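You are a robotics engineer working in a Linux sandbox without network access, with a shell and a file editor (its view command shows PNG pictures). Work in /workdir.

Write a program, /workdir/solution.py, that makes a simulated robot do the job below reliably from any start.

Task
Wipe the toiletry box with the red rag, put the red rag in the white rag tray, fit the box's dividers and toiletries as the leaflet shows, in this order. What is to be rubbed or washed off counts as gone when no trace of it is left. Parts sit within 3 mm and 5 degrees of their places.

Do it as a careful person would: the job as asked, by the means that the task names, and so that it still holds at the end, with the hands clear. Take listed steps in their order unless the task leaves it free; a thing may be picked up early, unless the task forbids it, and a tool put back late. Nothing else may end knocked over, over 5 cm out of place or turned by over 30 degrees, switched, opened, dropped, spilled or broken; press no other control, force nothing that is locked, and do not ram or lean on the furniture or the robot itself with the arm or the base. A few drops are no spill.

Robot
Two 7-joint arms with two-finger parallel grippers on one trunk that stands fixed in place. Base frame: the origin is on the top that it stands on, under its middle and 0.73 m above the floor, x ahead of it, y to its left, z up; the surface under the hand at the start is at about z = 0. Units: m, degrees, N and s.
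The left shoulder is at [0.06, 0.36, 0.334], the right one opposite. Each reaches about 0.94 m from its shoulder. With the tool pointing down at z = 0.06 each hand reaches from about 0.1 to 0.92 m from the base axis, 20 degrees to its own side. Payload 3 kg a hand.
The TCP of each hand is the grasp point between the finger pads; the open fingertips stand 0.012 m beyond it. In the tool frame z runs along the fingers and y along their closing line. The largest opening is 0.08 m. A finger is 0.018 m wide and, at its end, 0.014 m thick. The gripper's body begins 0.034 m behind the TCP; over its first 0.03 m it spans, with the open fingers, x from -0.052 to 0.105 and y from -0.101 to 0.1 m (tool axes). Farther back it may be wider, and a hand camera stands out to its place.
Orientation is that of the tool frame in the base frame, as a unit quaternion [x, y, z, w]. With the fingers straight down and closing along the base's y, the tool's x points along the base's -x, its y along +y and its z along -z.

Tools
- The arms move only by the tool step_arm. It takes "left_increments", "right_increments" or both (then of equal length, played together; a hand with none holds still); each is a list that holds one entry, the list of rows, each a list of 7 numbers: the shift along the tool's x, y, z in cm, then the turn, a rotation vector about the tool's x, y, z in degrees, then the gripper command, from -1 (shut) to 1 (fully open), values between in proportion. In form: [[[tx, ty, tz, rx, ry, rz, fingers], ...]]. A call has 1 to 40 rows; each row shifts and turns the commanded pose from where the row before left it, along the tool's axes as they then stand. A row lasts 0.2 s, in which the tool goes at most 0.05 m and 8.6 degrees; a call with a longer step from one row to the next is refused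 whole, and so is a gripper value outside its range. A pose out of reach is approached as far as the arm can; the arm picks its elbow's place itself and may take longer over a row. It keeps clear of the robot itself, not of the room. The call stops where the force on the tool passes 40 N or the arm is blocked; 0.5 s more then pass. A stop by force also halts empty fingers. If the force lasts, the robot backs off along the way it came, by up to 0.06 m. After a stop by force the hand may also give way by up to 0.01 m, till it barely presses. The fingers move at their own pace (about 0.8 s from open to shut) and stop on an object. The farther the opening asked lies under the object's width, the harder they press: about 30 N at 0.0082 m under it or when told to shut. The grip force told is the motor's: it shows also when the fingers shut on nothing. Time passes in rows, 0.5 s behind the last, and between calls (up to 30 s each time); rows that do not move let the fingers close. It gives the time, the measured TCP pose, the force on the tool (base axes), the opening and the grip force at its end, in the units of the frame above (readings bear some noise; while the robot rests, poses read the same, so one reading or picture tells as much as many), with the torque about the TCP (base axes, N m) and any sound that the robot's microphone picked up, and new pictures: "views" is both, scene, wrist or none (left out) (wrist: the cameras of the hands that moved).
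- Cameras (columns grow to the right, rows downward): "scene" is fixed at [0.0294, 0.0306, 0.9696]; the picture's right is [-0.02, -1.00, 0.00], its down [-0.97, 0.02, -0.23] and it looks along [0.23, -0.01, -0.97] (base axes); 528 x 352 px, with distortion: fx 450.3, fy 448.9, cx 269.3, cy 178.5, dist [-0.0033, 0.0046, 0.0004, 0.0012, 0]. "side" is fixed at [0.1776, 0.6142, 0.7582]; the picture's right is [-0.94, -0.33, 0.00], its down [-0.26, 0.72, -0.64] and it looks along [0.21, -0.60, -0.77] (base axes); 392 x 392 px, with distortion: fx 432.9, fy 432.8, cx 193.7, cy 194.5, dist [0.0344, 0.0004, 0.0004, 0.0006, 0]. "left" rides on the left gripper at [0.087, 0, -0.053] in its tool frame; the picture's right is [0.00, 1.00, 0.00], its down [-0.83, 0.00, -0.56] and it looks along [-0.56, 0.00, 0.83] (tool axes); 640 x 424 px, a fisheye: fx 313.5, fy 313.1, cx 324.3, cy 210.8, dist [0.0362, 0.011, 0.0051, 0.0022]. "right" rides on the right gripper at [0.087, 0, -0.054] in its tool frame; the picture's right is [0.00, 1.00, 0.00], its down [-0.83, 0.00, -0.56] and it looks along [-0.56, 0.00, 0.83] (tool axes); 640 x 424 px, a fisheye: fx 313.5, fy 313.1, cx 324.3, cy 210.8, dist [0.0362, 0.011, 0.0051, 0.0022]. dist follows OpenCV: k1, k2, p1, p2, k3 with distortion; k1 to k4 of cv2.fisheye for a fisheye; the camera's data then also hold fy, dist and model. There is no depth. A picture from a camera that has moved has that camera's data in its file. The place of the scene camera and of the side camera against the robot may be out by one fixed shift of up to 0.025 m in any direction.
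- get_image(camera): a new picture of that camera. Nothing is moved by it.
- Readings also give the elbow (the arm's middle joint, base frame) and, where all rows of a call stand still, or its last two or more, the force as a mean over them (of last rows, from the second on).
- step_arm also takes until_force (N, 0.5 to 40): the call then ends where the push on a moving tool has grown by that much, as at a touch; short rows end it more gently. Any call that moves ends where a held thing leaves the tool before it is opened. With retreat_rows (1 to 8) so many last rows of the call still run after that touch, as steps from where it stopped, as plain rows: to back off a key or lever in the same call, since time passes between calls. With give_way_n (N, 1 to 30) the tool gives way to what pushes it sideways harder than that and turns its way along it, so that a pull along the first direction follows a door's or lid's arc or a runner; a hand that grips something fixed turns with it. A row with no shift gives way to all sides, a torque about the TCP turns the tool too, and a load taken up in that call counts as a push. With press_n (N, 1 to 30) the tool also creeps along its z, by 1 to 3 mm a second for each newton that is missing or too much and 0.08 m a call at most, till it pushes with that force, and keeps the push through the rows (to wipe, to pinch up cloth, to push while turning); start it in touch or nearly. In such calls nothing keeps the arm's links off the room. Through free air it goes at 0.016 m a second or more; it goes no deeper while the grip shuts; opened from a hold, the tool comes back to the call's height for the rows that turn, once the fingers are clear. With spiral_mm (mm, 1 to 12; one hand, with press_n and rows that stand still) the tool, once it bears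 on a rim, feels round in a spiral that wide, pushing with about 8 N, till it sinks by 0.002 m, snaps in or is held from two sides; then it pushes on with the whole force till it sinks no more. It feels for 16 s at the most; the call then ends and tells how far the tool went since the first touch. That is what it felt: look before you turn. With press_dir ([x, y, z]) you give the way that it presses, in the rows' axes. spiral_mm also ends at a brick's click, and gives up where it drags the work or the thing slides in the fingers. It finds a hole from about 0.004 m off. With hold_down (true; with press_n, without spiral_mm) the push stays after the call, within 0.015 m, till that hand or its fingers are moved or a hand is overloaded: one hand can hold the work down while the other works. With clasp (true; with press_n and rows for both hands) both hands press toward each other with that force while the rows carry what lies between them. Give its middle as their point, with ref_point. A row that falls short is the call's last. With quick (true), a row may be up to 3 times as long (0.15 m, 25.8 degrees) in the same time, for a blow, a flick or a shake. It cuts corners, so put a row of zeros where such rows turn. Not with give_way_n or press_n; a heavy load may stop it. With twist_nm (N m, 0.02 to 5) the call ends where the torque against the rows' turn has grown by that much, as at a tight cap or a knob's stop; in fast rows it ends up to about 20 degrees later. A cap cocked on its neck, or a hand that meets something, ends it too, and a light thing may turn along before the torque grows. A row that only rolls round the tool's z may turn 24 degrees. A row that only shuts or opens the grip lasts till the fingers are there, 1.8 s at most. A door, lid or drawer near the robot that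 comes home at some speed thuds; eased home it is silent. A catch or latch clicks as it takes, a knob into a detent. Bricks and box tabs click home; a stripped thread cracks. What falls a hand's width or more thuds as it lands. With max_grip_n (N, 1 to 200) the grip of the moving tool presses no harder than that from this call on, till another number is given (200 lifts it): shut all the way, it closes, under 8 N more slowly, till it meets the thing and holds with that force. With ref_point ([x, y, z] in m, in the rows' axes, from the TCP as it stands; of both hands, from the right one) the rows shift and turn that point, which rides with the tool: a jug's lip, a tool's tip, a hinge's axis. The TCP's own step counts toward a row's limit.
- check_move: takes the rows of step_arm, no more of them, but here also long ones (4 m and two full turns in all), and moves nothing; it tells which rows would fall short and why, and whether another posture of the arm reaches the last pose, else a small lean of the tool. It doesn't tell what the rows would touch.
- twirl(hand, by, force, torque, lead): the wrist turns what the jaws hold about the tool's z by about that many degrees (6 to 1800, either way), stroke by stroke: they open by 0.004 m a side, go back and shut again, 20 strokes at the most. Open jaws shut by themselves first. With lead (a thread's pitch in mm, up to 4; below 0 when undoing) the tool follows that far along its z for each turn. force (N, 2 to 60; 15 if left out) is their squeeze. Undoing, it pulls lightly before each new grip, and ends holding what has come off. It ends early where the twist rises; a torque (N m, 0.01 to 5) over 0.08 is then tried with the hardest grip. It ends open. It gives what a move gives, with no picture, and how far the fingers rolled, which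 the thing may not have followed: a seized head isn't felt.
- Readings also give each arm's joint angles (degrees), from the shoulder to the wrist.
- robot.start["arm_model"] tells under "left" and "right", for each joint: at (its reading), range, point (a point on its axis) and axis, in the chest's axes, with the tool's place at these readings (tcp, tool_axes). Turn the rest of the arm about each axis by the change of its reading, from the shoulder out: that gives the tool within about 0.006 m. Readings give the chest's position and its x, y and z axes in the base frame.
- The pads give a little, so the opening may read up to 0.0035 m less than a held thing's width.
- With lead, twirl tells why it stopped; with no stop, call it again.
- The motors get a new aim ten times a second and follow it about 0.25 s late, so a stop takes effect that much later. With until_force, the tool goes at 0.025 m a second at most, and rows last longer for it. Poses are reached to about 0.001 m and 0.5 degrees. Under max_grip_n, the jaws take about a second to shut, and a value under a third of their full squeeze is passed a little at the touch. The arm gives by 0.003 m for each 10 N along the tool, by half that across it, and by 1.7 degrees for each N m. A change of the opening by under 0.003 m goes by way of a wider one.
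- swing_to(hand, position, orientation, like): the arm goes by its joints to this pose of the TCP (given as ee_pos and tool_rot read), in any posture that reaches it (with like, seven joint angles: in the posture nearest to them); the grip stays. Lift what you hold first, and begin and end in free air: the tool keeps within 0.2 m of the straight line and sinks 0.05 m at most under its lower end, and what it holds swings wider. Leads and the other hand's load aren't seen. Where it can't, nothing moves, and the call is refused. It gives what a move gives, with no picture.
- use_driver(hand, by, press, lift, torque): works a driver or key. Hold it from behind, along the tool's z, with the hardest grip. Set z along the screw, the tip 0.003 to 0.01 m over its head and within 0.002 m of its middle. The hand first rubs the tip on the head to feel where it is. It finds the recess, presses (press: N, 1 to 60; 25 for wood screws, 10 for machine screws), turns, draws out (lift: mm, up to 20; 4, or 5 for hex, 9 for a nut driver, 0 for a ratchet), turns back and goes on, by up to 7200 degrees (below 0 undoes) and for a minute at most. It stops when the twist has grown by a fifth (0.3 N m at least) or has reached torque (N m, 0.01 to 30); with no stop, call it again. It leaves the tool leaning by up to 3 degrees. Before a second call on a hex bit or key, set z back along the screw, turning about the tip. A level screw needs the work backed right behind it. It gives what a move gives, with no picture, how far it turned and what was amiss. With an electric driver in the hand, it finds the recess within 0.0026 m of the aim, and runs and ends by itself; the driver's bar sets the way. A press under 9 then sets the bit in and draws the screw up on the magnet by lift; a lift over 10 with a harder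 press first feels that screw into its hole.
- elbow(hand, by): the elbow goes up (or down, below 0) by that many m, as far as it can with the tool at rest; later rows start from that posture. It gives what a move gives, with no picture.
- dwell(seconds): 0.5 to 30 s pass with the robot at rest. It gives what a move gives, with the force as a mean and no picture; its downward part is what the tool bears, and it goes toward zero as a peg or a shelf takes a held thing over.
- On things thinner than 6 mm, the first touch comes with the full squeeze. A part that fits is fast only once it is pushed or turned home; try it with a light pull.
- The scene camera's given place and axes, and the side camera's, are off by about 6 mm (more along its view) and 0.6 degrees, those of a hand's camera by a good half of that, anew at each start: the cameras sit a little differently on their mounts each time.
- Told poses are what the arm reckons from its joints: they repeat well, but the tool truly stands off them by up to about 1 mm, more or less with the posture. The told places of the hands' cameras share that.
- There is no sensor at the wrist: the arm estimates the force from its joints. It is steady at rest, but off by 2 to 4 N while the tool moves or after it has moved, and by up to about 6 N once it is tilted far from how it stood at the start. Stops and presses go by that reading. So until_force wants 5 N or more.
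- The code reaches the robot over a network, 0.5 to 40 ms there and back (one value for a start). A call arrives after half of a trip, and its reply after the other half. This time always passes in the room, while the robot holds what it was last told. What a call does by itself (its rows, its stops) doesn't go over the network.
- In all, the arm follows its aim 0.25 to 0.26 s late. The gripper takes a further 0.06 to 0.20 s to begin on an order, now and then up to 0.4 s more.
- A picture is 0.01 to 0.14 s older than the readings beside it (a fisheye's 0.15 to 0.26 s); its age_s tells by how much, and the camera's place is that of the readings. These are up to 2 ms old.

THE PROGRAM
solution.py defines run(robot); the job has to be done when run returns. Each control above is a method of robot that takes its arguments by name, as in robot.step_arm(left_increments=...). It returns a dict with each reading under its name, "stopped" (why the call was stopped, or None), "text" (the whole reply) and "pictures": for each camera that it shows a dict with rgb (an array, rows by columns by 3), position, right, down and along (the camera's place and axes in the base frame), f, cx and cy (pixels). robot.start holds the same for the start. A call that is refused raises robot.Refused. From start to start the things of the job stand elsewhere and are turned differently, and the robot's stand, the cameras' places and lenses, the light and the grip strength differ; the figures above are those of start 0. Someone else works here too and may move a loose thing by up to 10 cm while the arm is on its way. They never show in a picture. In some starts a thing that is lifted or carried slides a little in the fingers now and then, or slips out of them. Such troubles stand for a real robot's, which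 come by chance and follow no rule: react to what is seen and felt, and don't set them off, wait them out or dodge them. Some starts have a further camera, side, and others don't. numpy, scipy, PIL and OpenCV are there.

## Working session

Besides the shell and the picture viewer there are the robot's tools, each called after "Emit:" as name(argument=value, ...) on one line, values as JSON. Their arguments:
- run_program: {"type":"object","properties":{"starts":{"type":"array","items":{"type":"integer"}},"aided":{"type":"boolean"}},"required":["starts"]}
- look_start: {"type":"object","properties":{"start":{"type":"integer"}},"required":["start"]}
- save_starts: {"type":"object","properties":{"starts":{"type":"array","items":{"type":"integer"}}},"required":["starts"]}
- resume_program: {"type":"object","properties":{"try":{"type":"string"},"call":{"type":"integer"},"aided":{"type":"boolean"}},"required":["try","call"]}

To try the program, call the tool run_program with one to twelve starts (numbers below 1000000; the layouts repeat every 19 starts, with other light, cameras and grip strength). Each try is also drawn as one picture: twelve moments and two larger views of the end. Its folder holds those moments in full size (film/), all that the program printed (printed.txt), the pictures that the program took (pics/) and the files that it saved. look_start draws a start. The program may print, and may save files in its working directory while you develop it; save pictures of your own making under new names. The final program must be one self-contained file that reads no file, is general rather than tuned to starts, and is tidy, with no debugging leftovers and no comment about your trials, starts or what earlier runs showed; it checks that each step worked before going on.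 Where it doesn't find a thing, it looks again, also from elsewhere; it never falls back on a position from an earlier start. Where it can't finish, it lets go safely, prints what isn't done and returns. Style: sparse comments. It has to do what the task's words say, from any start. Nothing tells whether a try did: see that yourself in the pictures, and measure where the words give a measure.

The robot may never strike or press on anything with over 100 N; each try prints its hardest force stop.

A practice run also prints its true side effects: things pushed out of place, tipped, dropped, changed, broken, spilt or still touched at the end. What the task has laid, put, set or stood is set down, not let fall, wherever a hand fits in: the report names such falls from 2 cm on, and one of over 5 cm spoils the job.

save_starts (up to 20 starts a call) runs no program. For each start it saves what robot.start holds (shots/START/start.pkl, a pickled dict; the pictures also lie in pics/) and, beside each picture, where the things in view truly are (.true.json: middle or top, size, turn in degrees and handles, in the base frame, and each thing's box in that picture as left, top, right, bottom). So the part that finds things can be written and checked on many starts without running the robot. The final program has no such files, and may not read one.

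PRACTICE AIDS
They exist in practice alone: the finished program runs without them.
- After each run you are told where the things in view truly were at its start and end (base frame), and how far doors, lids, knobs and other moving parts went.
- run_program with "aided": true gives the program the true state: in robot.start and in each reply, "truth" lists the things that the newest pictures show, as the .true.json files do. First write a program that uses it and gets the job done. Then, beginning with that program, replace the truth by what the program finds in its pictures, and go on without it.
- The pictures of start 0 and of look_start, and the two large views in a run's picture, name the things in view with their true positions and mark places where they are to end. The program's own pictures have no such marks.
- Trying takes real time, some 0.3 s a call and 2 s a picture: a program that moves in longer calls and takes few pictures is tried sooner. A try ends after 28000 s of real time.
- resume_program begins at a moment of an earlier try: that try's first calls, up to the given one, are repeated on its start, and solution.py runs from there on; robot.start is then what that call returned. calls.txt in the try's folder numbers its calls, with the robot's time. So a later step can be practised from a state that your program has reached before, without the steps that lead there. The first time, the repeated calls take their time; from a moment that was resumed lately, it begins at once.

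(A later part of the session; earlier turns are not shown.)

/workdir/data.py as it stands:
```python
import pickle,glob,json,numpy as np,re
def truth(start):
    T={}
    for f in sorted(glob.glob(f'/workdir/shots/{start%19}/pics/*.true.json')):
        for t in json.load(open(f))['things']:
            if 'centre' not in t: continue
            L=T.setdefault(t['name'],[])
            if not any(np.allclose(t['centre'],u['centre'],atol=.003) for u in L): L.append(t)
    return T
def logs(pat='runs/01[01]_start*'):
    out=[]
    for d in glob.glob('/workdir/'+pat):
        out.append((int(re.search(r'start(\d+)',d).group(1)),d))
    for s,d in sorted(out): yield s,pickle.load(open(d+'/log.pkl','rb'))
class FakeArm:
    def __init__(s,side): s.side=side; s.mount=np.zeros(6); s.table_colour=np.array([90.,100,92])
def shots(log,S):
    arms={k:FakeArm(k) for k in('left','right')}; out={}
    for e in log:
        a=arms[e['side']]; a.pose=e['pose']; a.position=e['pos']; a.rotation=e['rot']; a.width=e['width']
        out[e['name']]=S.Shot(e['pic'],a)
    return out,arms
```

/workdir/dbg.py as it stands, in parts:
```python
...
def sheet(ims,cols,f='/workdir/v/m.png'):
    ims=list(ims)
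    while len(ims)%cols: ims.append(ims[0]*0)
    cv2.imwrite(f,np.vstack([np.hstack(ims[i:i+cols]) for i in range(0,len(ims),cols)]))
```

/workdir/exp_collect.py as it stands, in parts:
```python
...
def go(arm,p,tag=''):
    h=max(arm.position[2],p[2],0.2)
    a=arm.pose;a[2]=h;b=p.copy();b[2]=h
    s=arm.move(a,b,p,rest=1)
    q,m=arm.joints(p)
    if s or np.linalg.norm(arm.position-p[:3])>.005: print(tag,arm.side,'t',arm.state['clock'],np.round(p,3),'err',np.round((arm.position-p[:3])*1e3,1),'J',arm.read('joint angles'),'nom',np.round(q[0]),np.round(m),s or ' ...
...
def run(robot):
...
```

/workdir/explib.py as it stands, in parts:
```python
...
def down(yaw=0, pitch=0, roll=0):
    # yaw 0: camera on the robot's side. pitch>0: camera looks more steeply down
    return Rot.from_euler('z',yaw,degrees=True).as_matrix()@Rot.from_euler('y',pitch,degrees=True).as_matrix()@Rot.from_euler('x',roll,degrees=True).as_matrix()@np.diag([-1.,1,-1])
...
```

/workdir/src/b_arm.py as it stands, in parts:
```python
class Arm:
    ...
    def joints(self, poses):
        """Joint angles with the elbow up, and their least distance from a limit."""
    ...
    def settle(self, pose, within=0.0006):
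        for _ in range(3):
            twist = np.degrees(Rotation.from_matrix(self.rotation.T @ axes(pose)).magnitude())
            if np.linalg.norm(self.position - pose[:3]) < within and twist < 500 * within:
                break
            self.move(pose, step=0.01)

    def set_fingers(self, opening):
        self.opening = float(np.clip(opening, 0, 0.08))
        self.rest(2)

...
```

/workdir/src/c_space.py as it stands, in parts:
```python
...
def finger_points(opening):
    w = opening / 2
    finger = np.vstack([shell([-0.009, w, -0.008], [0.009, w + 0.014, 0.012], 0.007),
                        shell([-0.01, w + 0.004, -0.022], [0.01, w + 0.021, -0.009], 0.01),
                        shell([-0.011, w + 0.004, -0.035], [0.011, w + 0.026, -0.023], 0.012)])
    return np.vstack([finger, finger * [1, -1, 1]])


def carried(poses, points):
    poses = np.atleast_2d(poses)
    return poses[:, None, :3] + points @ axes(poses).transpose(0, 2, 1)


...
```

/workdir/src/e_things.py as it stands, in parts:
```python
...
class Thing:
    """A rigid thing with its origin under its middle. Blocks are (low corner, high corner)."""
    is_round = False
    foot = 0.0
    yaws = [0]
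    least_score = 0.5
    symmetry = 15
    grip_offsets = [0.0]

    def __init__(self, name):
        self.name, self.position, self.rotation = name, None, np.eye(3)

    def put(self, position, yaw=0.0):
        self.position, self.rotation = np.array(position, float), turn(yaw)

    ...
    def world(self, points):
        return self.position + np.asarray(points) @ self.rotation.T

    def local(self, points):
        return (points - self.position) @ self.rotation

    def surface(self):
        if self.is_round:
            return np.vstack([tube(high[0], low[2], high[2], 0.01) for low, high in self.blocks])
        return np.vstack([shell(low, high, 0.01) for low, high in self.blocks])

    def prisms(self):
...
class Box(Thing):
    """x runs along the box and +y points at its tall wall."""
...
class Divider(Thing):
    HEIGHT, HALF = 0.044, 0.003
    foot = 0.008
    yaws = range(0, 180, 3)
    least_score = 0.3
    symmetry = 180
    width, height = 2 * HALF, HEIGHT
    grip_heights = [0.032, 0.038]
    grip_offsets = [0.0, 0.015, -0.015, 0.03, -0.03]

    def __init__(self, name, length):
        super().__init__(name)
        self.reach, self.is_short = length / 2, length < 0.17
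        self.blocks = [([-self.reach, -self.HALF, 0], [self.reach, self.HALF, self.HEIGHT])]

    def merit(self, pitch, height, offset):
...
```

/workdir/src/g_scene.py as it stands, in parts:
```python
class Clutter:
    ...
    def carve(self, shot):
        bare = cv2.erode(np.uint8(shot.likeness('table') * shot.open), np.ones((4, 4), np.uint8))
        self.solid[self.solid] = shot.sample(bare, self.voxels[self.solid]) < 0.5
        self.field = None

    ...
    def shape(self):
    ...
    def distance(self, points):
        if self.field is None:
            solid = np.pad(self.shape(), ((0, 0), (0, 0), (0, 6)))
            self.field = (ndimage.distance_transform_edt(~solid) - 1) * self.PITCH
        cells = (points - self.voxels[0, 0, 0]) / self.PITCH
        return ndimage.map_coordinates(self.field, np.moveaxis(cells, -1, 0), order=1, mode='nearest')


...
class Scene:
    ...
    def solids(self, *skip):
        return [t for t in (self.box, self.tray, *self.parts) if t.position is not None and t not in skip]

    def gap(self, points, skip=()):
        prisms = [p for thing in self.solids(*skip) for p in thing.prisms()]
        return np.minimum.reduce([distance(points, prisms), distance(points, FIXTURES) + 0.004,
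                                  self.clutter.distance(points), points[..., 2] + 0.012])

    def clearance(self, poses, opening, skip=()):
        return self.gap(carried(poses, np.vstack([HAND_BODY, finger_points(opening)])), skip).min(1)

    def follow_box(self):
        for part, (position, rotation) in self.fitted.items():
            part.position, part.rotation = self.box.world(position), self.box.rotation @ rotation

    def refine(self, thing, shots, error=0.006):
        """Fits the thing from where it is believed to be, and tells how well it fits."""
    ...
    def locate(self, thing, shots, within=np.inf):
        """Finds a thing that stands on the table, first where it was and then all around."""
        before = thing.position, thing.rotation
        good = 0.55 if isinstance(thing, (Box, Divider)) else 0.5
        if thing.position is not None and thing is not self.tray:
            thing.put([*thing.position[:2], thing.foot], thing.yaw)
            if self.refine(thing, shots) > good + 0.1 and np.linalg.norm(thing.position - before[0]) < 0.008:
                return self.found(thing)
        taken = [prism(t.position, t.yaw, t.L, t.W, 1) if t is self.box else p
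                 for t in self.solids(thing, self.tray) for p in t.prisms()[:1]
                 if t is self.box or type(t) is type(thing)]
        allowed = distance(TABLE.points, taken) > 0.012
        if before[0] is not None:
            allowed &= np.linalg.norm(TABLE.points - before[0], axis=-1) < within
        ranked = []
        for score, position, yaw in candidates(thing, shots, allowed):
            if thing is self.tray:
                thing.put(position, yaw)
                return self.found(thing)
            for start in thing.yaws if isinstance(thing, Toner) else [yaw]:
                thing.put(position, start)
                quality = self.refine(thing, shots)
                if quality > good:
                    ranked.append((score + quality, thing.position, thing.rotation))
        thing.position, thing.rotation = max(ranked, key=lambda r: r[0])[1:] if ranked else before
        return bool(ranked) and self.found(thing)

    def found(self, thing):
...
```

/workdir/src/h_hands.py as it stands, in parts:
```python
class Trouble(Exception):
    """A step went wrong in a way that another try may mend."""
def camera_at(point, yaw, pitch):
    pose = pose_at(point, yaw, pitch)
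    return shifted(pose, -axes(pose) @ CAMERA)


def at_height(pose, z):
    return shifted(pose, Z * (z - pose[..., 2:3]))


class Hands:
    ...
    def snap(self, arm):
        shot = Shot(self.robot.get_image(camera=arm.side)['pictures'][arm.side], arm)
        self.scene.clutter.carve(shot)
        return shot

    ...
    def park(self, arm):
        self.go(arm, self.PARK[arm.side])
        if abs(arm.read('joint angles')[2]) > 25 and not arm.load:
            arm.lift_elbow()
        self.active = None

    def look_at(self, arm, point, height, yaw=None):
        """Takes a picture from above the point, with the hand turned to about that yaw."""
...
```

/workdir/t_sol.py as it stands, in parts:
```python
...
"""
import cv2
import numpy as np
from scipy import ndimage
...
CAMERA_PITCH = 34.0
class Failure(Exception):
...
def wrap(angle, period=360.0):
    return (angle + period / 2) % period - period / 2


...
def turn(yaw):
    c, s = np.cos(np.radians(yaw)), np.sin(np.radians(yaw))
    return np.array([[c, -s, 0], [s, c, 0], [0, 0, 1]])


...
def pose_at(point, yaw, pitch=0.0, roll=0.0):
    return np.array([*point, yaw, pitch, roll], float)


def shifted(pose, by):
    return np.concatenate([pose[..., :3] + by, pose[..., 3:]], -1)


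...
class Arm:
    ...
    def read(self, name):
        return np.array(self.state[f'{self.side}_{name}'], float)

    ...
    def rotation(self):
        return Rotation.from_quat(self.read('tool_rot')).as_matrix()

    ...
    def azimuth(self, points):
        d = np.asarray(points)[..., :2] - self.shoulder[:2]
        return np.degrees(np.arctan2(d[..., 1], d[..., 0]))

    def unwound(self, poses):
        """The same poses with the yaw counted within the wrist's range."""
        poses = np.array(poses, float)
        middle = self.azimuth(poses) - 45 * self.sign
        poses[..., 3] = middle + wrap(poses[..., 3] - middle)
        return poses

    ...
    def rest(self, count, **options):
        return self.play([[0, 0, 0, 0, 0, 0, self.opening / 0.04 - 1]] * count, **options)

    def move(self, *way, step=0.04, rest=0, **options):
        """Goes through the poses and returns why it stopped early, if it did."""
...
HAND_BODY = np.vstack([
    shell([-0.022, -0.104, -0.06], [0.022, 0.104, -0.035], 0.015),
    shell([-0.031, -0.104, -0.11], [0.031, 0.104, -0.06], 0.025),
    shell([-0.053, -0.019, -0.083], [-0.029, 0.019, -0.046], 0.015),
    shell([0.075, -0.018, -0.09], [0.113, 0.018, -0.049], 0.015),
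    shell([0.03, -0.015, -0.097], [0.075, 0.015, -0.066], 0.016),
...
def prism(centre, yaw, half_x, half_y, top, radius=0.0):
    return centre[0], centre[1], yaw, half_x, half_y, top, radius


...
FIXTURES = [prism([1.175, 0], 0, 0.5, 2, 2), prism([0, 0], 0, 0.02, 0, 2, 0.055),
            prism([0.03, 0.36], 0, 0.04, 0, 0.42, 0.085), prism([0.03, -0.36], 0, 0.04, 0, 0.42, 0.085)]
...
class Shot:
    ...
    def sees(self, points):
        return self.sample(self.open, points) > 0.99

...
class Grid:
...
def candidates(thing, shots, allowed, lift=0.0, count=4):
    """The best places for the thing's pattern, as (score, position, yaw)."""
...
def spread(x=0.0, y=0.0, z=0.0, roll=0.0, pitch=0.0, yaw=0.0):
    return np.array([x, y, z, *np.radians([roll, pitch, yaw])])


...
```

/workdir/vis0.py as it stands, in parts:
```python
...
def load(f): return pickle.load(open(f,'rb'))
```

View /workdir/runs/008_start0/film.png

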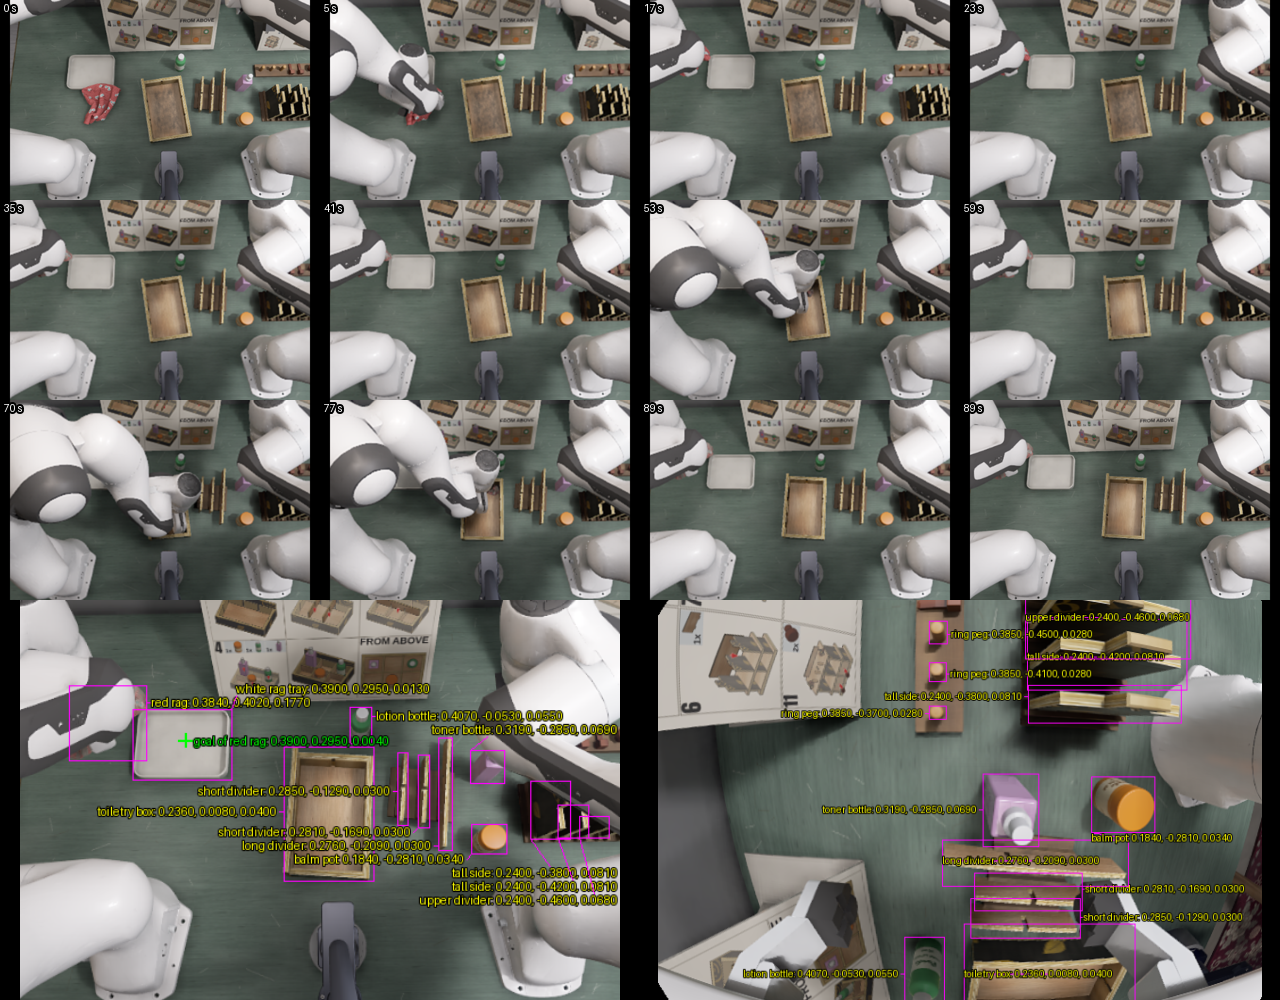

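```bash
cd /workdir; cat > src/i_watch.py <<'E'


class Watch(Hands):
    """Keeps the scene up to date."""

    def get_ready(self):
        for arm in self.arms:
            arm.move(at_height(arm.pose, 0.38))
        self.park(self.left)
        for attempt in range(4):
            shots = self.survey(attempt)
            if self.scene.locate(self.scene.box, shots) and self.calibrate(shots):
                return self.take_stock(shots)
        raise Failure('the toiletry box is not to be found')

    def survey(self, attempt=0):
        shots = []
        for arm, point in ((self.right, [0.36, -0.22, 0.45]), (self.right, [0.3, 0.02, 0.42]),
                           (self.left, [0.36, 0.36, 0.45])):
            away = [[0, 0, 0], [0.06, -0.08, -0.02], [0.03, 0.09, -0.02], [0.1, 0, 0]][attempt % 4]
            self.go(arm, camera_at(np.add(point, away), 0, CAMERA_PITCH))
            shots.append(self.snap(arm))
        return shots

    def calibrate(self, shots):
        box, views = self.scene.box, []
        for arm in self.arms:
            for side in (-1, 1):
                views.append(self.look_at(arm, box.position, 0.27, arm.azimuth(box.position) + 65 * side * arm.sign))
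        agreement = calibrate(box, shots + views)
        shots += views
        return min(agreement[-4:]) > 0.55

    def take_stock(self, shots):
        scene = self.scene
        for thing in (scene.box, scene.tray, scene.rag, scene.long, *scene.shorts, *scene.toiletries):
            if not scene.locate(thing, shots):
                self.search(thing)

    def search(self, thing):
        for attempt in range(4):
            if self.scene.locate(thing, self.survey(attempt)):
                return
        raise Failure(f'the {thing.name} is not to be found')

    def find(self, arm, thing, yaw=None):
        """Looks where the thing was last seen, and farther if need be. Minds its neighbours too."""
        scene = self.scene
        shots = [self.look_at(arm, thing.position, 0.3, yaw)]
        if not scene.locate(thing, shots, 0.15):
            self.search(thing)
        for other in scene.solids(thing, scene.tray, *scene.fitted):
            if np.linalg.norm(other.position - thing.position) < 0.25 and scene.in_view(other, shots[0]):
                scene.locate(other, shots, 0.15)
E
cat > src/j_wipe.py <<'E'


class Wiping:
    OPENING, STROKE, PRESS = 0.064, 0.062, 5.5

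    def __init__(self, watch, mover):
        self.watch, self.mover, self.scene = watch, mover, watch.scene

    def best(self, arm, poses, costs, opening, skip=(), rise=0.16):
        poses = arm.unwound(poses)
        ratings = self.watch.rating(arm, poses, opening, [self.scene.rag, *skip], rise) - costs
        return poses[ratings.argmax()], ratings.max()

    def pinch_pose(self, arm):
        rag = self.scene.rag
        point = rag.cells[(rag.depth - 0.6 * np.linalg.norm(rag.cells - rag.position, axis=1)).argmax()]
        poses = np.array([pose_at(point + Z * 0.02, yaw, pitch) for yaw in range(0, 360, 15) for pitch in (0, 12, 22, 32)])
        return self.best(arm, poses, 0.15 * abs(poses[:, 4] - 12), self.OPENING)

    def laying_pose(self, arm):
        tray = self.scene.tray
        poses = np.array([pose_at(tray.position + Z * 0.04, tray.yaw + yaw, pitch, roll) for yaw in range(0, 360, 15)
                          for pitch in (0, 15, 30) for roll in (0, -20, 20)])
        costs = 0.1 * poses[:, 4] + 0.15 * abs(poses[:, 5]) + 0.1 * abs(wrap(poses[:, 3] - tray.yaw, 180))
        return self.best(arm, poses, costs, 0.04, [tray])

    def lanes(self, arm, skip=()):
        """The poses of the strokes, as (rating, [lane][end])."""
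        box, options = self.scene.box, []
        for yaw, pitch, lanes in ((-90, 6, (0, -0.02, 0.02)), (90, 0, (-0.005, -0.022, 0.008))):
            poses = arm.unwound([pose_at(box.world([x, y, 0.023]), box.yaw + yaw, pitch)
                                 for y in lanes for x in (0, self.STROKE, -self.STROKE)])
            if np.ptp(poses[:, 3]) < 90:
                rating = self.watch.rating(arm, poses, 0.004, [self.scene.rag, box, *skip], 0.14, 0.002).min()
                options.append((rating + 3 * (yaw < 0), poses.reshape(-1, 3, 6)))
        return max(options, key=lambda o: o[0], default=(-1000, None))

    def choose_arm(self):
        def rating(arm, skip=()):
            return min(self.pinch_pose(arm)[1], self.laying_pose(arm)[1]) + self.lanes(arm, skip)[0]

        self.mover.clear_way(lambda skip: max(rating(arm, skip) for arm in self.watch.arms) > -500, 'wiping')
        return max(self.watch.arms, key=lambda arm: rating(arm) + 2 * arm.sign)

    def take_rag(self, arm):
        watch, rag = self.watch, self.scene.rag
        watch.find(arm, rag, self.pinch_pose(arm)[0][3])
        pose, rating = self.pinch_pose(arm)
        if rating < -500:
            raise Trouble('the rag is out of reach')
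        arm.opening = self.OPENING
        watch.go(arm, at_height(pose, 0.045))
        watch.run(arm, at_height(arm.pose, 0.004), until_force=6)
        arm.opening = 0.0
        arm.rest(7, press_n=4, press_dir=(-Z @ arm.rotation).tolist())
        watch.run(arm, at_height(arm.pose, 0.17), step=0.02, rest=1)
        if arm.width < 0.0012:
            raise Trouble('the fingers did not get the rag')
        arm.load, arm.held_width = rag, 0.0025

    def rub(self, arm):
        watch = self.watch
        rating, lanes = self.lanes(arm)
        if rating < -500:
            raise Trouble('no room for wiping')
        watch.go(arm, at_height(lanes[0, 0], 0.16))
        watch.run(arm, at_height(arm.pose, 0.04), step=0.025)
        watch.run(arm, at_height(arm.pose, 0.014), until_force=6)
        way = [pose for middle, *ends in lanes for pose in (middle, *ends, middle)] + [lanes[0, 0]]
        for part in np.array_split(way, 2):
            watch.run(arm, *at_height(part, arm.position[2]), step=0.02, press_n=self.PRESS,
                      press_dir=(-Z @ arm.rotation).tolist())
        watch.run(arm, at_height(arm.pose, 0.17), step=0.025)

    def is_clean(self, arm):
        self.watch.find(arm, self.scene.box)
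        self.watch.look_at(arm, self.scene.box.position, 0.21, self.scene.box.yaw + 90)
        return True

    def wipe(self):
        watch = self.watch
        arm = next((arm for arm in watch.arms if arm.load), None) or self.choose_arm()
        other = watch.left if arm is watch.right else watch.right
        if not arm.load:
            self.take_rag(arm)
        for _ in range(4):
            self.rub(arm)
            if self.is_clean(other):
                return
        raise Failure('dust is left in the box')

    def stow(self):
        watch, scene = self.watch, self.scene
        arm = next((arm for arm in watch.arms if arm.load), None)
        pose, rating = self.laying_pose(arm)
        watch.go(arm, at_height(pose, 0.14))
        watch.run(arm, at_height(pose, 0.03), step=0.015)
        arm.load = None
        arm.set_fingers(0.04)
        watch.run(arm, at_height(arm.pose, 0.15), step=0.02)
        watch.find(arm, scene.rag)
        inside = (abs(scene.tray.local(scene.rag.cells)[:, :2]) < [0.088, 0.068]).all(1).mean()
        print('rag inside', inside)
E
cat > src/k_fit.py <<'E'


def grip_poses(position, yaws, grips):
    return np.array([pose_at(position + turn(yaw) @ [-offset, 0, height], yaw, pitch)
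                     for pitch, height, offset, _ in grips for yaw in yaws])


def pose_for(arm, position, rotation):
    """The pose that brings the arm's load to that place."""
    change = rotation @ arm.load.rotation.T
    angles = Rotation.from_matrix(change @ arm.rotation * [-1, 1, -1]).as_euler('ZYX', degrees=True)
    return arm.unwound(np.r_[position + change @ (arm.position - arm.load.position), angles])


class Mover:
    """Picks parts up and sets them down."""

    def __init__(self, watch):
        self.watch, self.scene = watch, watch.scene

    def plan(self, part, position, yaw, skip=()):
        """The best arm and pose for taking the part to that place, if there is one."""
        grips, turns = part.grips(), np.arange(0, 360, part.symmetry)
        best, choice = -500, None
        for arm in self.watch.arms:
            takes = arm.unwound(grip_poses(part.position, part.yaw + turns, grips))
            take = self.watch.rating(arm, takes, part.width + 0.02, [part, *skip]).reshape(len(grips), -1)
            if take.max() < 0:
                continue
            leaves = arm.unwound(grip_poses(position + Z * part.drop, yaw + turns, grips))
            leave = self.watch.rating(arm, leaves, part.width + 0.012, [part, *skip], least=0.001)
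            total = take + (leave.reshape(len(grips), -1).max(1) + grips[:, 3])[:, None]
            total += 2 * (arm is self.watch.active)
            if total.max() > best:
                best, choice = total.max(), (arm, takes[total.argmax()])
        return choice

    def clear_way(self, feasible, purpose, keep=None):
        """Sets aside the toiletries that stand in the way."""
        for _ in range(4):
            if feasible(()):
                return
            loose = [t for t in self.scene.toiletries if t not in self.scene.fitted and t is not keep]
            sets = [skip for n in (1, 2, 3) for skip in combinations(loose, n)]
            blockers = next((skip for skip in sets if feasible(skip)), ())
            if not any(self.set_aside(thing) for thing in blockers):
                break
        raise Trouble(f'no room for {purpose}')

    def free_spots(self, thing):
        scene = self.scene
        spots = Grid([0.14, -0.34], [0.5, 0.56], 0.02).points.reshape(-1, 3)
        room = scene.gap(spots + Z * 0.03, [thing]) - thing.width / 2
        room = np.minimum(room, distance(spots, scene.rag.prisms()) - thing.width / 2)
        slack = distance(spots, [prism(scene.box.position, scene.box.yaw, Box.L + 0.04, Box.W + 0.01, 1)], 1) - 0.06
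        for other in scene.parts:
            if other is not thing and other not in scene.fitted:
                apart = 0.15 if isinstance(other, Divider) else 0.1
                slack = np.minimum(slack, np.linalg.norm(spots - other.position, axis=1) - apart)
        away = np.linalg.norm(spots - thing.position, axis=1)
        usable = (room > 0.012) & (slack > -0.03) & (away > 0.04)
        return spots[usable][np.argsort((away - 10 * np.minimum(slack, 0.01))[usable])]

    def set_aside(self, thing):
        for spot in self.free_spots(thing)[:40:4]:
            if self.plan(thing, spot, thing.yaw):
                arm = self.pick(thing, lambda: (spot, thing.yaw))
                self.set_down(arm, self.carry(arm, spot, thing.yaw, 0.03))
                return True
        return False

    def pick(self, part, target):
        watch, scene = self.watch, self.scene

        def plan():
            self.clear_way(lambda skip: self.plan(part, *target(), skip), f'taking the {part.name}', part)
            return self.plan(part, *target())

        arm, pose = plan()
        watch.find(arm, part, pose[3])
        for _ in range(3):
            arm, pose = plan()
            before, yaw = part.position, part.yaw
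            arm.opening = part.width + 0.02
            watch.go(arm, at_height(pose, part.position[2] + part.height + 0.03))
            if not scene.locate(part, [watch.snap(arm)], 0.15):
                raise Trouble(f'the {part.name} is not where it was')
            if np.linalg.norm(part.position - before) < 0.006:
                break
        turned = 0 if part.is_round else wrap(part.yaw - yaw, part.symmetry)
        pose = pose_at(part.position + turn(turned) @ (pose[:3] - before), pose[3] + turned, *pose[4:])
        watch.run(arm, shifted(pose, Z * 0.03), step=0.02)
        if watch.run(arm, pose, until_force=12):
            raise Trouble(f'the hand met something at the {part.name}')
        arm.settle(pose)
        arm.set_fingers(0)
        if not -0.0045 < arm.width - part.width < 0.002:
            raise Trouble(f'the fingers did not get the {part.name}')
        part.position = part.position - arm.rotation[:, 1] * (arm.rotation[:, 1] @ (part.position - arm.position))
        if not part.is_round:
            part.put(part.position, part.yaw + wrap(arm.angles[0] - part.yaw, part.symmetry))
        arm.load, arm.held_width = part, arm.width
        scene.fitted.pop(part, None)
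        watch.snap(arm)
        watch.run(arm, shifted(arm.pose, Z * 0.025), step=0.008)
        return arm

    def carry(self, arm, position, yaw, above):
        """Brings the load above its place, and gives the way that it is to be turned there."""
        part = arm.load
        rotations = [turn(yaw + k) for k in range(0, 360, part.symmetry)]
        poses = np.array([pose_for(arm, position + Z * part.drop, rotation) for rotation in rotations])
        ratings = self.watch.rating(arm, poses, part.width + 0.012, [part], least=-0.002)
        ratings -= 0.02 * abs(poses[:, 3] - arm.angles[0])
        for k in np.argsort(-ratings)[:4]:
            if ratings[k] > -500:
                try:
                    self.watch.go(arm, shifted(poses[k], Z * above))
                    return position, rotations[k]
                except Trouble:
                    if not arm.load:
                        raise
        raise Trouble(f'no way to carry the {part.name}')

    def set_down(self, arm, place):
        watch = self.watch
        pose = pose_for(arm, *place)
        watch.run(arm, shifted(pose, Z * 0.015), step=0.015)
        watch.run(arm, shifted(pose, -Z * 0.003), until_force=6)
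        if arm.position[2] > pose[2] + 0.012:
            raise Trouble(f'the {arm.load.name} met something on its way down')
        self.let_go(arm)

    def let_go(self, arm):
        part, arm.load = arm.load, None
        arm.set_fingers(part.width + 0.012)
        self.watch.run(arm, at_height(arm.pose, part.position[2] + part.height + 0.03), step=0.02)


class Fitting:
    # From the leaflet: each part's place and turn in the box's frame.
    SLOTS = [([Box.SLOT_X, 0, Box.FLOOR], 90), ([-Box.SLOT_X, 0, Box.FLOOR], 90), ([0, 0, Box.FLOOR], 0)]
    CELLS = [([0, -0.033, Box.FLOOR], 0), ([0.0702, 0.033, Box.FLOOR], 0), ([-0.0702, 0.033, Box.FLOOR], 0)]

    def __init__(self, watch, mover):
        self.watch, self.mover, self.scene = watch, mover, watch.scene
        self.places = dict(zip(self.scene.parts, self.SLOTS + self.CELLS))

    def target(self, part):
        position, yaw = self.places[part]
        return self.scene.box.world(position), self.scene.box.yaw + yaw

    def place(self, part):
        """The part's place, turned the way nearest to how the part stands."""
        box, (position, yaw) = self.scene.box, self.places[part]
        now = part.yaw - box.yaw
        return box.world(position), box.rotation @ turn(now + wrap(yaw - now, part.symmetry))

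    def sight(self, arm):
        """Measures the box, and a held divider, in one picture."""
        scene, part = self.scene, arm.load
        shots = [self.watch.snap(arm)]
        before = scene.box.position, scene.box.rotation
        quality = scene.refine(scene.box, shots, 0.003)
        if quality < 0.5:
            scene.box.position, scene.box.rotation = before
            raise Trouble('the box is not where it was')
        scene.follow_box()
        if isinstance(part, Divider):
            q = fit(part, shots, spread(0.003, 0.0008, 0.0015, 0.3, 0.7, 0.4), (8, 4, 2.5, 1.5), pivot=part.local(arm.position))
        return shots[0]

    def insert(self, arm):
        watch, part = self.watch, arm.load
        self.mover.carry(arm, *self.target(part), 0.085)
        self.sight(arm)
        aside = -0.003 * self.scene.box.rotation[:, 1] * part.is_short
        watch.run(arm, shifted(pose_for(arm, *self.place(part)), Z * 0.085 + aside), step=0.01)
        watch.run(arm, shifted(pose_for(arm, *self.place(part)), Z * 0.056 + aside), step=0.01, rest=1)
        self.sight(arm)
        watch.run(arm, shifted(pose_for(arm, *self.place(part)), Z * 0.047), step=0.01, rest=1)
        self.sight(arm)
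        touched = watch.run(arm, shifted(pose_for(arm, *self.place(part)), Z * 0.038), until_force=5)
        self.sight(arm)
        if touched:
            raise Failure('touched')
        watch.run(arm, shifted(pose_for(arm, *self.place(part)), Z * part.drop), until_force=10)
        self.sight(arm)
        self.mover.let_go(arm)
        self.scene.fitted[part] = np.array(self.places[part][0]), turn(self.places[part][1])
        self.sight(arm)

    def stand(self, arm):
        part = arm.load
        self.mover.carry(arm, *self.target(part), 0.09)
        self.sight(arm)
        self.watch.run(arm, shifted(pose_for(arm, *self.place(part)), Z * 0.06), step=0.015)
        self.mover.set_down(arm, self.place(part))
        self.scene.fitted[part] = np.array(self.places[part][0]), turn(self.places[part][1])
        self.sight(arm)

    def fit(self, part):
        arm = self.mover.pick(part, lambda: self.target(part))
        self.insert(arm) if isinstance(part, Divider) else self.stand(arm)
E
python3 - <<'E'
import re
p='src/a_head.py'; s=open(p).read()
s=s.replace('import cv2\n','from itertools import combinations\n\nimport cv2\n'); open(p,'w').write(s)
p='src/e_things.py'; s=open(p).read()
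s=s.replace("    foot = 0.0\n    yaws = [0]","    foot = drop = 0.0\n    yaws = [0]")
s=s.replace("        self.blocks = [([-self.reach, -self.HALF, 0]","        self.drop = 0.0 if self.is_short else 0.005\n        self.blocks = [([-self.reach, -self.HALF, 0]")
s=s.replace("grip_heights = [0.032, 0.038]","grip_heights = [0.032, 0.038, 0.042]")
open(p,'w').write(s)
p='src/g_scene.py'; s=open(p).read()
s=s.replace("""        before = thing.position, thing.rotation
        good""","""        if thing is self.rag:
            return thing.find(shots) and self.found(thing)
        before = thing.position, thing.rotation
        good""")
s=s.replace("""    def follow_box(self):""","""    def in_view(self, thing, shot):
        points = thing.world(thing.surface())
        return shot.sees(points[points[:, 2] > points[:, 2].max() - 0.02]).mean() > 0.9

    def follow_box(self):""")
open(p,'w').write(s)
E
cat > off.py <<'E'
# offline: scene from the logs, planner checks
import os,sys; os.system('cat src/*.py > t_sol.py')
from data import *
import t_sol as S, time
from t_sol import *
np.set_printoptions(suppress=True,linewidth=220,precision=3)
class FR:
    class Refused(Exception): pass
    def __init__(s,k): s.start=pickle.load(open(f'shots/{k}/start.pkl','rb'))
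def build(s,log):
    w=Watch(FR(s)); sh,arms=shots(log,S); sc=w.scene
    use=[sh[k] for k in 's0 s1 s2 box0 box1 lbox0 lbox1'.split()]
    for x in use: sc.clutter.carve(x)
    sc.locate(sc.box,use[:3]); calibrate(sc.box,use)
    ok=[sc.locate(t,use) for t in (sc.box,sc.tray,sc.rag,sc.long,*sc.shorts,*sc.toiletries)]
    return w,ok
def cmap(sc):
    h=(sc.clutter.shape()*np.arange(1,30)).max(2).astype(float)
    im=cv2.applyColorMap(np.uint8(h*8.5),cv2.COLORMAP_JET); im[h==0]=0
    im=cv2.resize(im,None,fx=3,fy=3,interpolation=cv2.INTER_NEAREST)
    for t in sc.solids():
        for p in t.world(t.surface()):
            i,j=((p[:2]-[-.1,-.75])/.01*3+1).astype(int); im[i,j]=255
    for p in sc.rag.cells[::5]:
        i,j=((p[:2]-[-.1,-.75])/.01*3+1).astype(int); im[i,j]=(255,0,255)
    return im[::-1,::-1]
if __name__=='__main__':
    from dbg import sheet
    ims=[];W={}
    for s,log in logs():
        t=time.time(); w,ok=build(s,log); print(s,all(ok) or ok,round(time.time()-t,1)); ims.append(cmap(w.scene)); W[s]=w.scene
    pickle.dump(W,open('v/scenes.pkl','wb')); sheet(ims,3)
E
python3 off.py
```

```text
1 True 9.2Traceback (most recent call last):
  File "/workdir/off.py", line 31, in <module>
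    t=time.time(); w,ok=build(s,log); print(s,all(ok) or ok,round(time.time()-t,1)); ims.append(cmap(w.scene)); W[s]=w.scene
                        ~~~~~^^^^^^^
  File "/workdir/off.py", line 14, in build
    sc.locate(sc.box,use[:3]); calibrate(sc.box,use)
                               ~~~~~~~~~^^^^^^^^^^^^
  File "/workdir/t_sol.py", line 740, in calibrate
    position, yaw = box.position.copy(), box.yaw
                    ^^^^^^^^^^^^^^^^^
AttributeError: 'NoneType' object has no attribute 'copy'
```

```bash
cd /workdir; python3 - <<'E'
p='src/i_watch.py'; s=open(p).read()
s=s.replace("""            if self.scene.locate(self.scene.box, shots) and self.calibrate(shots):
                return self.take_stock(shots)
""","""            for _, position, yaw in candidates(self.scene.box, shots, True, count=1):
                self.scene.box.put(position, yaw)
                if self.calibrate(shots):
                    return self.take_stock(shots)
""")
open(p,'w').write(s)
p='off.py'; s=open(p).read()
s=s.replace("sc.locate(sc.box,use[:3]);","sc.box.put(*candidates(sc.box,use[:3],True,count=1)[0][1:]);")
open(p,'w').write(s)
E
python3 off.py
```

```text
1 True 9.2
2 True 9.1
3 True 9.0
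4 True 9.0
5 True 8.3
6 True 8.9
8 True 9.1
9 True 9.5
10 True 8.7
11 True 8.8
13 True 8.6
14 True 9.0
16 True 8.4
17 True 8.2
18 True 7.9
```

View /workdir/v/m.png

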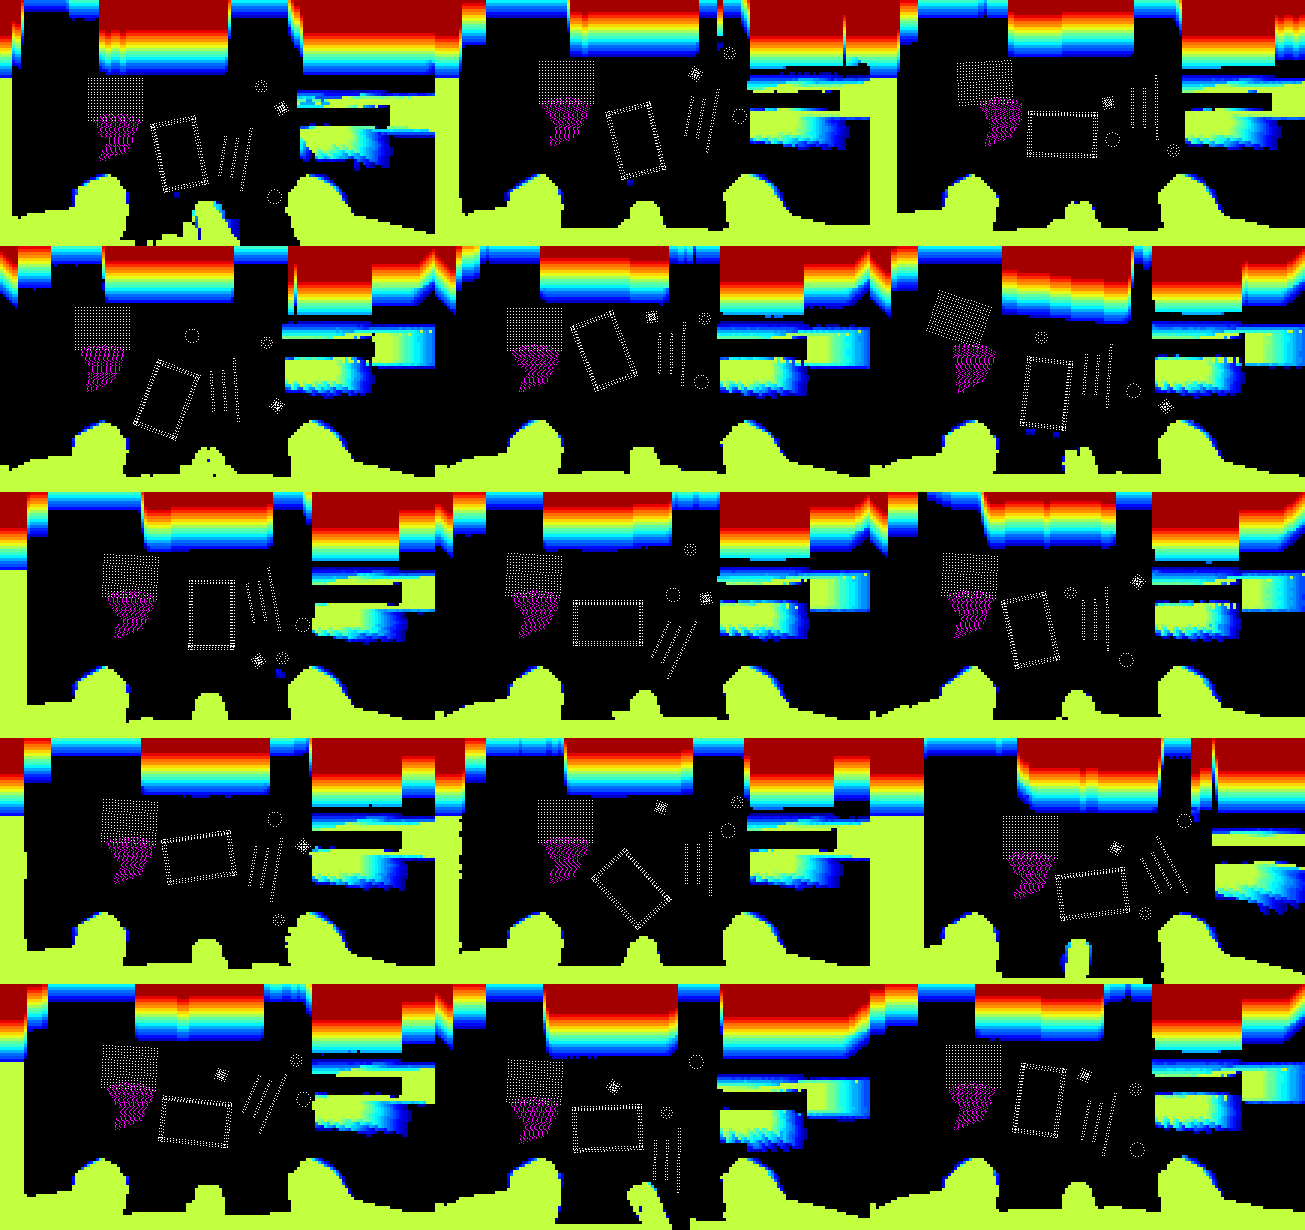

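```bash
cd /workdir; cat > off2.py <<'E'
from off import *
W=pickle.load(open('v/scenes.pkl','rb'))
only=[int(a) for a in sys.argv[1:]]
for s,sc in W.items():
    if only and s not in only: continue
    t0=time.time()
    w=Watch(FR(s)); w.scene=sc; m=Mover(w); wi=Wiping(w,m); f=Fitting(w,m); out=[]
    def aside(th):
        for spot in m.free_spots(th)[:40:4]:
            if m.plan(th,spot,th.yaw):
                out.append('ASIDE %s->%s'%(th.name[:4],spot[:2].round(2))); th.put(spot,th.yaw); return True
        out.append('NOSPOT '+th.name[:4]); return False
    m.set_aside=aside
    try:
        a=wi.choose_arm(); out.append('wipe %s %s'%(a.side[0],[(int(wi.pinch_pose(a)[1]),int(wi.laying_pose(a)[1]),int(wi.lanes(a)[0])) for a in w.arms]))
    except Trouble as e: out.append('WIPE FAIL %s'%[(int(wi.pinch_pose(a)[1]),int(wi.laying_pose(a)[1]),int(wi.lanes(a)[0]),int(wi.lanes(a,sc.toiletries)[0])) for a in w.arms])
    sc.rag.cells=sc.rag.cells-sc.rag.position+sc.tray.position
    for p in sc.parts:
        try:
            m.clear_way(lambda skip:m.plan(p,*f.target(p),skip),'x',p)
            a,pose=m.plan(p,*f.target(p))
            out.append('%s:%s p%d h%.0f g%.0f'%(p.name[:3],a.side[0],pose[4],1e3*(pose[2]-p.position[2]),1e3*sc.clearance(pose[None],p.width+.02,[p])[0]))
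        except Trouble: out.append('FAIL '+p.name)
        p.put(*f.target(p)); sc.fitted[p]=(np.array(f.places[p][0]),turn(f.places[p][1]))
    print(s,round(time.time()-t0),' | '.join(out),flush=True)
E
python3 off2.py
```

```text
1 5 WIPE FAIL [(12, 18, -997, -997), (17, 22, -997, -997)] | fir:l p10 h42 g6 | sec:r p10 h32 g19 | lon:l p10 h42 g40 | FAIL balm pot | lot:r p10 h78 g28 | ton:r p44 h108 g14
2 4 wipe r [(22, 22, -997), (25, 24, 22)] | fir:l p10 h42 g6 | sec:l p10 h42 g6 | lon:l p0 h42 g16 | FAIL balm pot | lot:l p32 h81 g3 | ton:l p44 h88 g36
3 4 NOSPOT balm | WIPE FAIL [(19, 24, -997, -997), (21, 25, -997, 24)] | fir:l p-10 h42 g3 | sec:l p20 h42 g17 | FAIL long divider | bal:l p10 h64 g21 | FAIL lotion bottle | ton:l p44 h88 g30
4 5 WIPE FAIL [(21, 21, -997, -997), (25, 21, -997, -997)] | fir:r p10 h42 g6 | sec:r p10 h42 g6 | lon:r p10 h42 g24 | bal:r p10 h64 g40 | lot:r p32 h81 g20 | FAIL toner bottle
5 4 wipe l [(21, 24, 18), (24, 21, 16)] | fir:l p10 h42 g6 | sec:r p10 h32 g19 | lon:l p10 h42 g15 | bal:r p44 h64 g20 | lot:r p20 h78 g23 | ton:l p44 h88 g40
6 4 NOSPOT loti | WIPE FAIL [(21, 24, -1000, -1000), (25, 19, -997, 23)] | fir:r p0 h42 g5 | sec:r p0 h42 g5 | lon:r p0 h42 g21 | bal:l p44 h64 g23 | lot:r p10 h78 g40 | FAIL toner bottle
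8 4 wipe r [(22, 23, 21), (24, 25, 27)] | fir:l p0 h42 g5 | sec:l p0 h42 g5 | lon:l p0 h42 g22 | FAIL balm pot | NOSPOT tone | FAIL lotion bottle | ton:r p44 h88 g21
9 4 wipe r [(20, 23, -997), (23, 20, 21)] | fir:l p10 h42 g6 | sec:r p10 h42 g6 | lon:l p10 h42 g40 | bal:r p10 h64 g29 | lot:l p10 h78 g21 | ton:r p44 h88 g25
10 4 wipe r [(-1000, 24, -997), (17, 21, 18)] | fir:r p10 h42 g6 | sec:r p10 h42 g6 | lon:r p10 h42 g40 | bal:r p44 h64 g40 | lot:r p10 h78 g40 | ton:r p32 h108 g7
11 4 wipe r [(-1000, 23, 19), (18, 24, 16)] | fir:l p10 h42 g6 | sec:l p10 h32 g19 | lon:l p0 h42 g10 | bal:r p10 h64 g26 | lot:l p44 h78 g7 | FAIL toner bottle
13 5 WIPE FAIL [(22, 21, -997, -997), (25, 22, -997, -997)] | fir:l p10 h42 g6 | sec:l p10 h32 g19 | lon:l p10 h42 g25 | bal:r p32 h64 g19 | lot:r p44 h81 g10 | ton:r p44 h88 g33
14 4 wipe l [(19, 20, 14), (22, 22, -997)] | fir:l p0 h42 g8 | sec:l p10 h32 g19 | lon:l p0 h42 g40 | bal:r p10 h64 g12 | lot:l p44 h81 g24 | ton:l p44 h88 g25
16 4 wipe r [(15, 23, -997), (16, 24, 21)] | fir:l p0 h42 g6 | sec:l p10 h42 g6 | lon:l p10 h42 g18 | FAIL balm pot | lot:r p10 h78 g25 | ton:r p44 h88 g18
17 5 wipe r [(15, 22, -997), (21, 22, 16)] | fir:r p0 h42 g7 | sec:r p20 h42 g4 | FAIL long divider | bal:r p10 h64 g24 | lot:l p10 h78 g29 | ton:l p44 h88 g14
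18 4 wipe l [(21, 21, 22), (24, 21, 17)] | fir:l p10 h42 g6 | sec:r p10 h32 g19 | lon:l p10 h42 g22 | bal:r p44 h64 g37 | lot:r p32 h78 g23 | ton:l p44 h88 g26
```

```bash
cd /workdir; cat > off3.py <<'E'
from off import *
W=pickle.load(open('v/scenes.pkl','rb'))
def why(w,a,poses,op,skip):
    sc=w.scene; pts=carried(poses,np.vstack([HAND_BODY,finger_points(op)]))
    d={t.name[:9]:distance(pts,t.prisms()).min() for t in sc.solids(*skip)}
    d['fix']=distance(pts,FIXTURES).min()+.004; d['clut']=sc.clutter.distance(pts).min()
    return {k:round(1e3*v) for k,v in d.items() if v<.006}
for s in (1,4,13,3,6,14,2):
    sc=W[s]; w=Watch(FR(s)); w.scene=sc; box=sc.box
    print(s,box.position,round(box.yaw))
    for a in w.arms:
        for yaw,pitch,lanes in((-90,6,(0,-.02,.02)),(90,0,(-.005,-.022,.008))):
            poses=a.unwound([pose_at(box.world([x,y,.023]),box.yaw+yaw,pitch) for y in lanes for x in(0,.062,-.062)])
            q,m=a.joints(poses); q2,m2=a.joints(shifted(poses,Z*.14))
            print('  ',a.side,yaw,'m',round(m.min()),q[m.argmin()].round(),round(m2.min()),q2[m2.argmin()].round(),why(w,a,poses,.004,[box]))
E
python3 off3.py; python3 - <<'E'
import pickle
d=pickle.load(open('/workdir/shots/0/start.pkl','rb'))['arm_model']; print(d['left']['range'],d['right']['range'])
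E
```

```text
1 [ 0.203  0.099 -0.   ] 11
   left -90 m 0 [ 65.  12.   0. 171. -26.   3.  13.] -1 [ 73. -30.   0. 175.  -1.  40.  -5.] {'fix': -18, 'clut': -3}
   left 90 m -10 [  73.   14.    0.  173.    0.   -7. -186.] -10 [  50.  -22.    0.  171.   -0.   31. -209.] {'fix': -17, 'clut': -2}
   right -90 m -34 [  67.   28.    0.  138.   20.   10. -233.] -24 [  65.    6.    0.  141.    8.   28. -223.] {'fix': -18, 'clut': -3}
   right 90 m -2 [ 80.  25.   0. 142.   0.  13. -21.] -2 [ 80.   2.   0. 145.   0.  33. -21.] {'fix': -17, 'clut': -2}
4 [ 0.204  0.141 -0.   ] -21
   left -90 m -13 [ 75.  12.   0. 182.  21. -10. -57.] -14 [ 65. -52.   0. 188.  -6.  49. -42.] {}
   left 90 m -25 [  67.   14.    0.  182.    0.  -16. -224.] -25 [  67.  -49.    0.  188.   -0.   42. -224.] {}
   right -90 m -3 [  80.   29.    0.  136.   -8.    9. -161.] -4 [  81.    8.    0.  139.   -3.   27. -165.] {}
   right 90 m -4 [ 81.  29.   0. 133.   0.  18.  12.] -5 [ 81.   9.   0. 135.   0.  36.  12.] {}
13 [ 0.214  0.043 -0.   ] -138
   left -90 m -16 [  56.   18.    0.  169.    4.  -13. -176.] 0 [  54.  -22.    0.  174.   -2.   23. -172.] {'fix': -16, 'clut': -2}
   left 90 m -5 [ 55.  15.   0. 167.  -0.  -2.   7.] 4 [ 55. -21.   0. 170.   0.  30.   7.] {'fix': -6, 'clut': 5}
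   right -90 m 7 [ 67.  18.   0. 156. -32.  10. -34.] 3 [ 77.  -7.   0. 156.  -8.  35. -48.] {'fix': -16, 'clut': -2}
   right 90 m -15 [ 76.  19.   0. 155.   0.   5. 124.] -15 [ 76.  -9.   0. 158.  -0.  30. 124.] {'fix': -6, 'clut': 5}
3 [0.268 0.055 0.   ] -91
   left -90 m 0 [ 34.  19.   0. 156. -84.   3. -65.] -1 [  52.  -25.    0.  175.  -10.   27. -120.] {'balm pot': -13}
   left 90 m -7 [ 52.  15.   0. 169.   0.  -4.  51.] 2 [ 52. -23.   0. 172.  -0.  31.  51.] {'balm pot': -11}
   right -90 m 4 [ 56.  21.   0. 151. -47.   7. -76.] 17 [  63.   -7.    0.  157.  -12.   28. -106.] {'balm pot': -13}
   right 90 m 3 [ 62.  20.   0. 153.  -0.   6.  64.] 17 [ 69.   9.   0. 135.  -0.  36.  70.] {'balm pot': -11}
6 [0.225 0.108 0.   ] 174
   left -90 m -24 [  58.   17.    0.  179.  -10.  -21. -208.] -32 [  54.  -30.    0.  179.    9.   27. -231.] {'lotion bo': -2}
   left 90 m -14 [ 65.  13.   0. 178.  -0. -11. -32.] -9 [ 65. -39.   0. 183.   0.  36. -32.] {'lotion bo': -2}
   right -90 m 1 [ 78.  30.   0. 130.  -1.  27.  -4.] 1 [ 78.  10.   0. 131.  -1.  44.  -5.] {'lotion bo': -2}
   right 90 m -1 [  64.   29.    0.  134.    0.   18. -200.] -1 [  64.    8.    0.  136.    0.   36. -200.] {'lotion bo': -2}
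14 [ 0.197 -0.046 -0.   ] -83
   left -90 m 4 [ 59.  19.   0. 154. -54.   7. -61.] 5 [ 76.   6.   0. 140. -11.  34. -88.] {'toner bot': 3, 'fix': 3}
   left 90 m 0 [ 73.  18.   0. 160.   0.   3.  80.] 6 [ 75.   6.   0. 140.   0.  34.  82.] {'fix': -16, 'clut': 3}
   right -90 m 1 [ 43.  17.   0. 158. -96.   4. -48.] -5 [  64.  -31.    0.  179.  -10.   29. -114.] {'toner bot': 3, 'fix': 3}
   right 90 m -10 [ 64.  14.   0. 173.   0.  -7.  57.] -3 [ 64. -30.   0. 177.   0.  32.  57.] {'fix': -16, 'clut': 3}
2 [0.247 0.027 0.   ] -166
   left -90 m -90 [  54.   22.    0.  155.  -30.   -3. -172.] -13 [  51.  -11.    0.  162.    7.   23. -212.] {}
   left 90 m -2 [ 69.  17.   0. 162.  -0.   1.  -7.] 9 [ 69. -15.   0. 165.  -0.  30.  -7.] {}
   right -90 m 10 [ 68.  18.   0. 154. -16.  13. -20.] 9 [ 73.  -3.   0. 150.  -5.  38. -26.] {}
   right 90 m -26 [  59.   26.    0.  140.    0.   14. -225.] -26 [  59.    4.    0.  142.    0.   34. -225.] {}
[[-164.0, 164.0], [-99.0, 99.0], [-164.0, 164.0], [6.0, 174.0], [-164.0, 164.0], [-33.0, 179.0], [-209.0, 119.0]] [[-164.0, 164.0], [-99.0, 99.0], [-164.0, 164.0], [6.0, 174.0], [-164.0, 164.0], [-33.0, 179.0], [-209.0, 119.0]]
```

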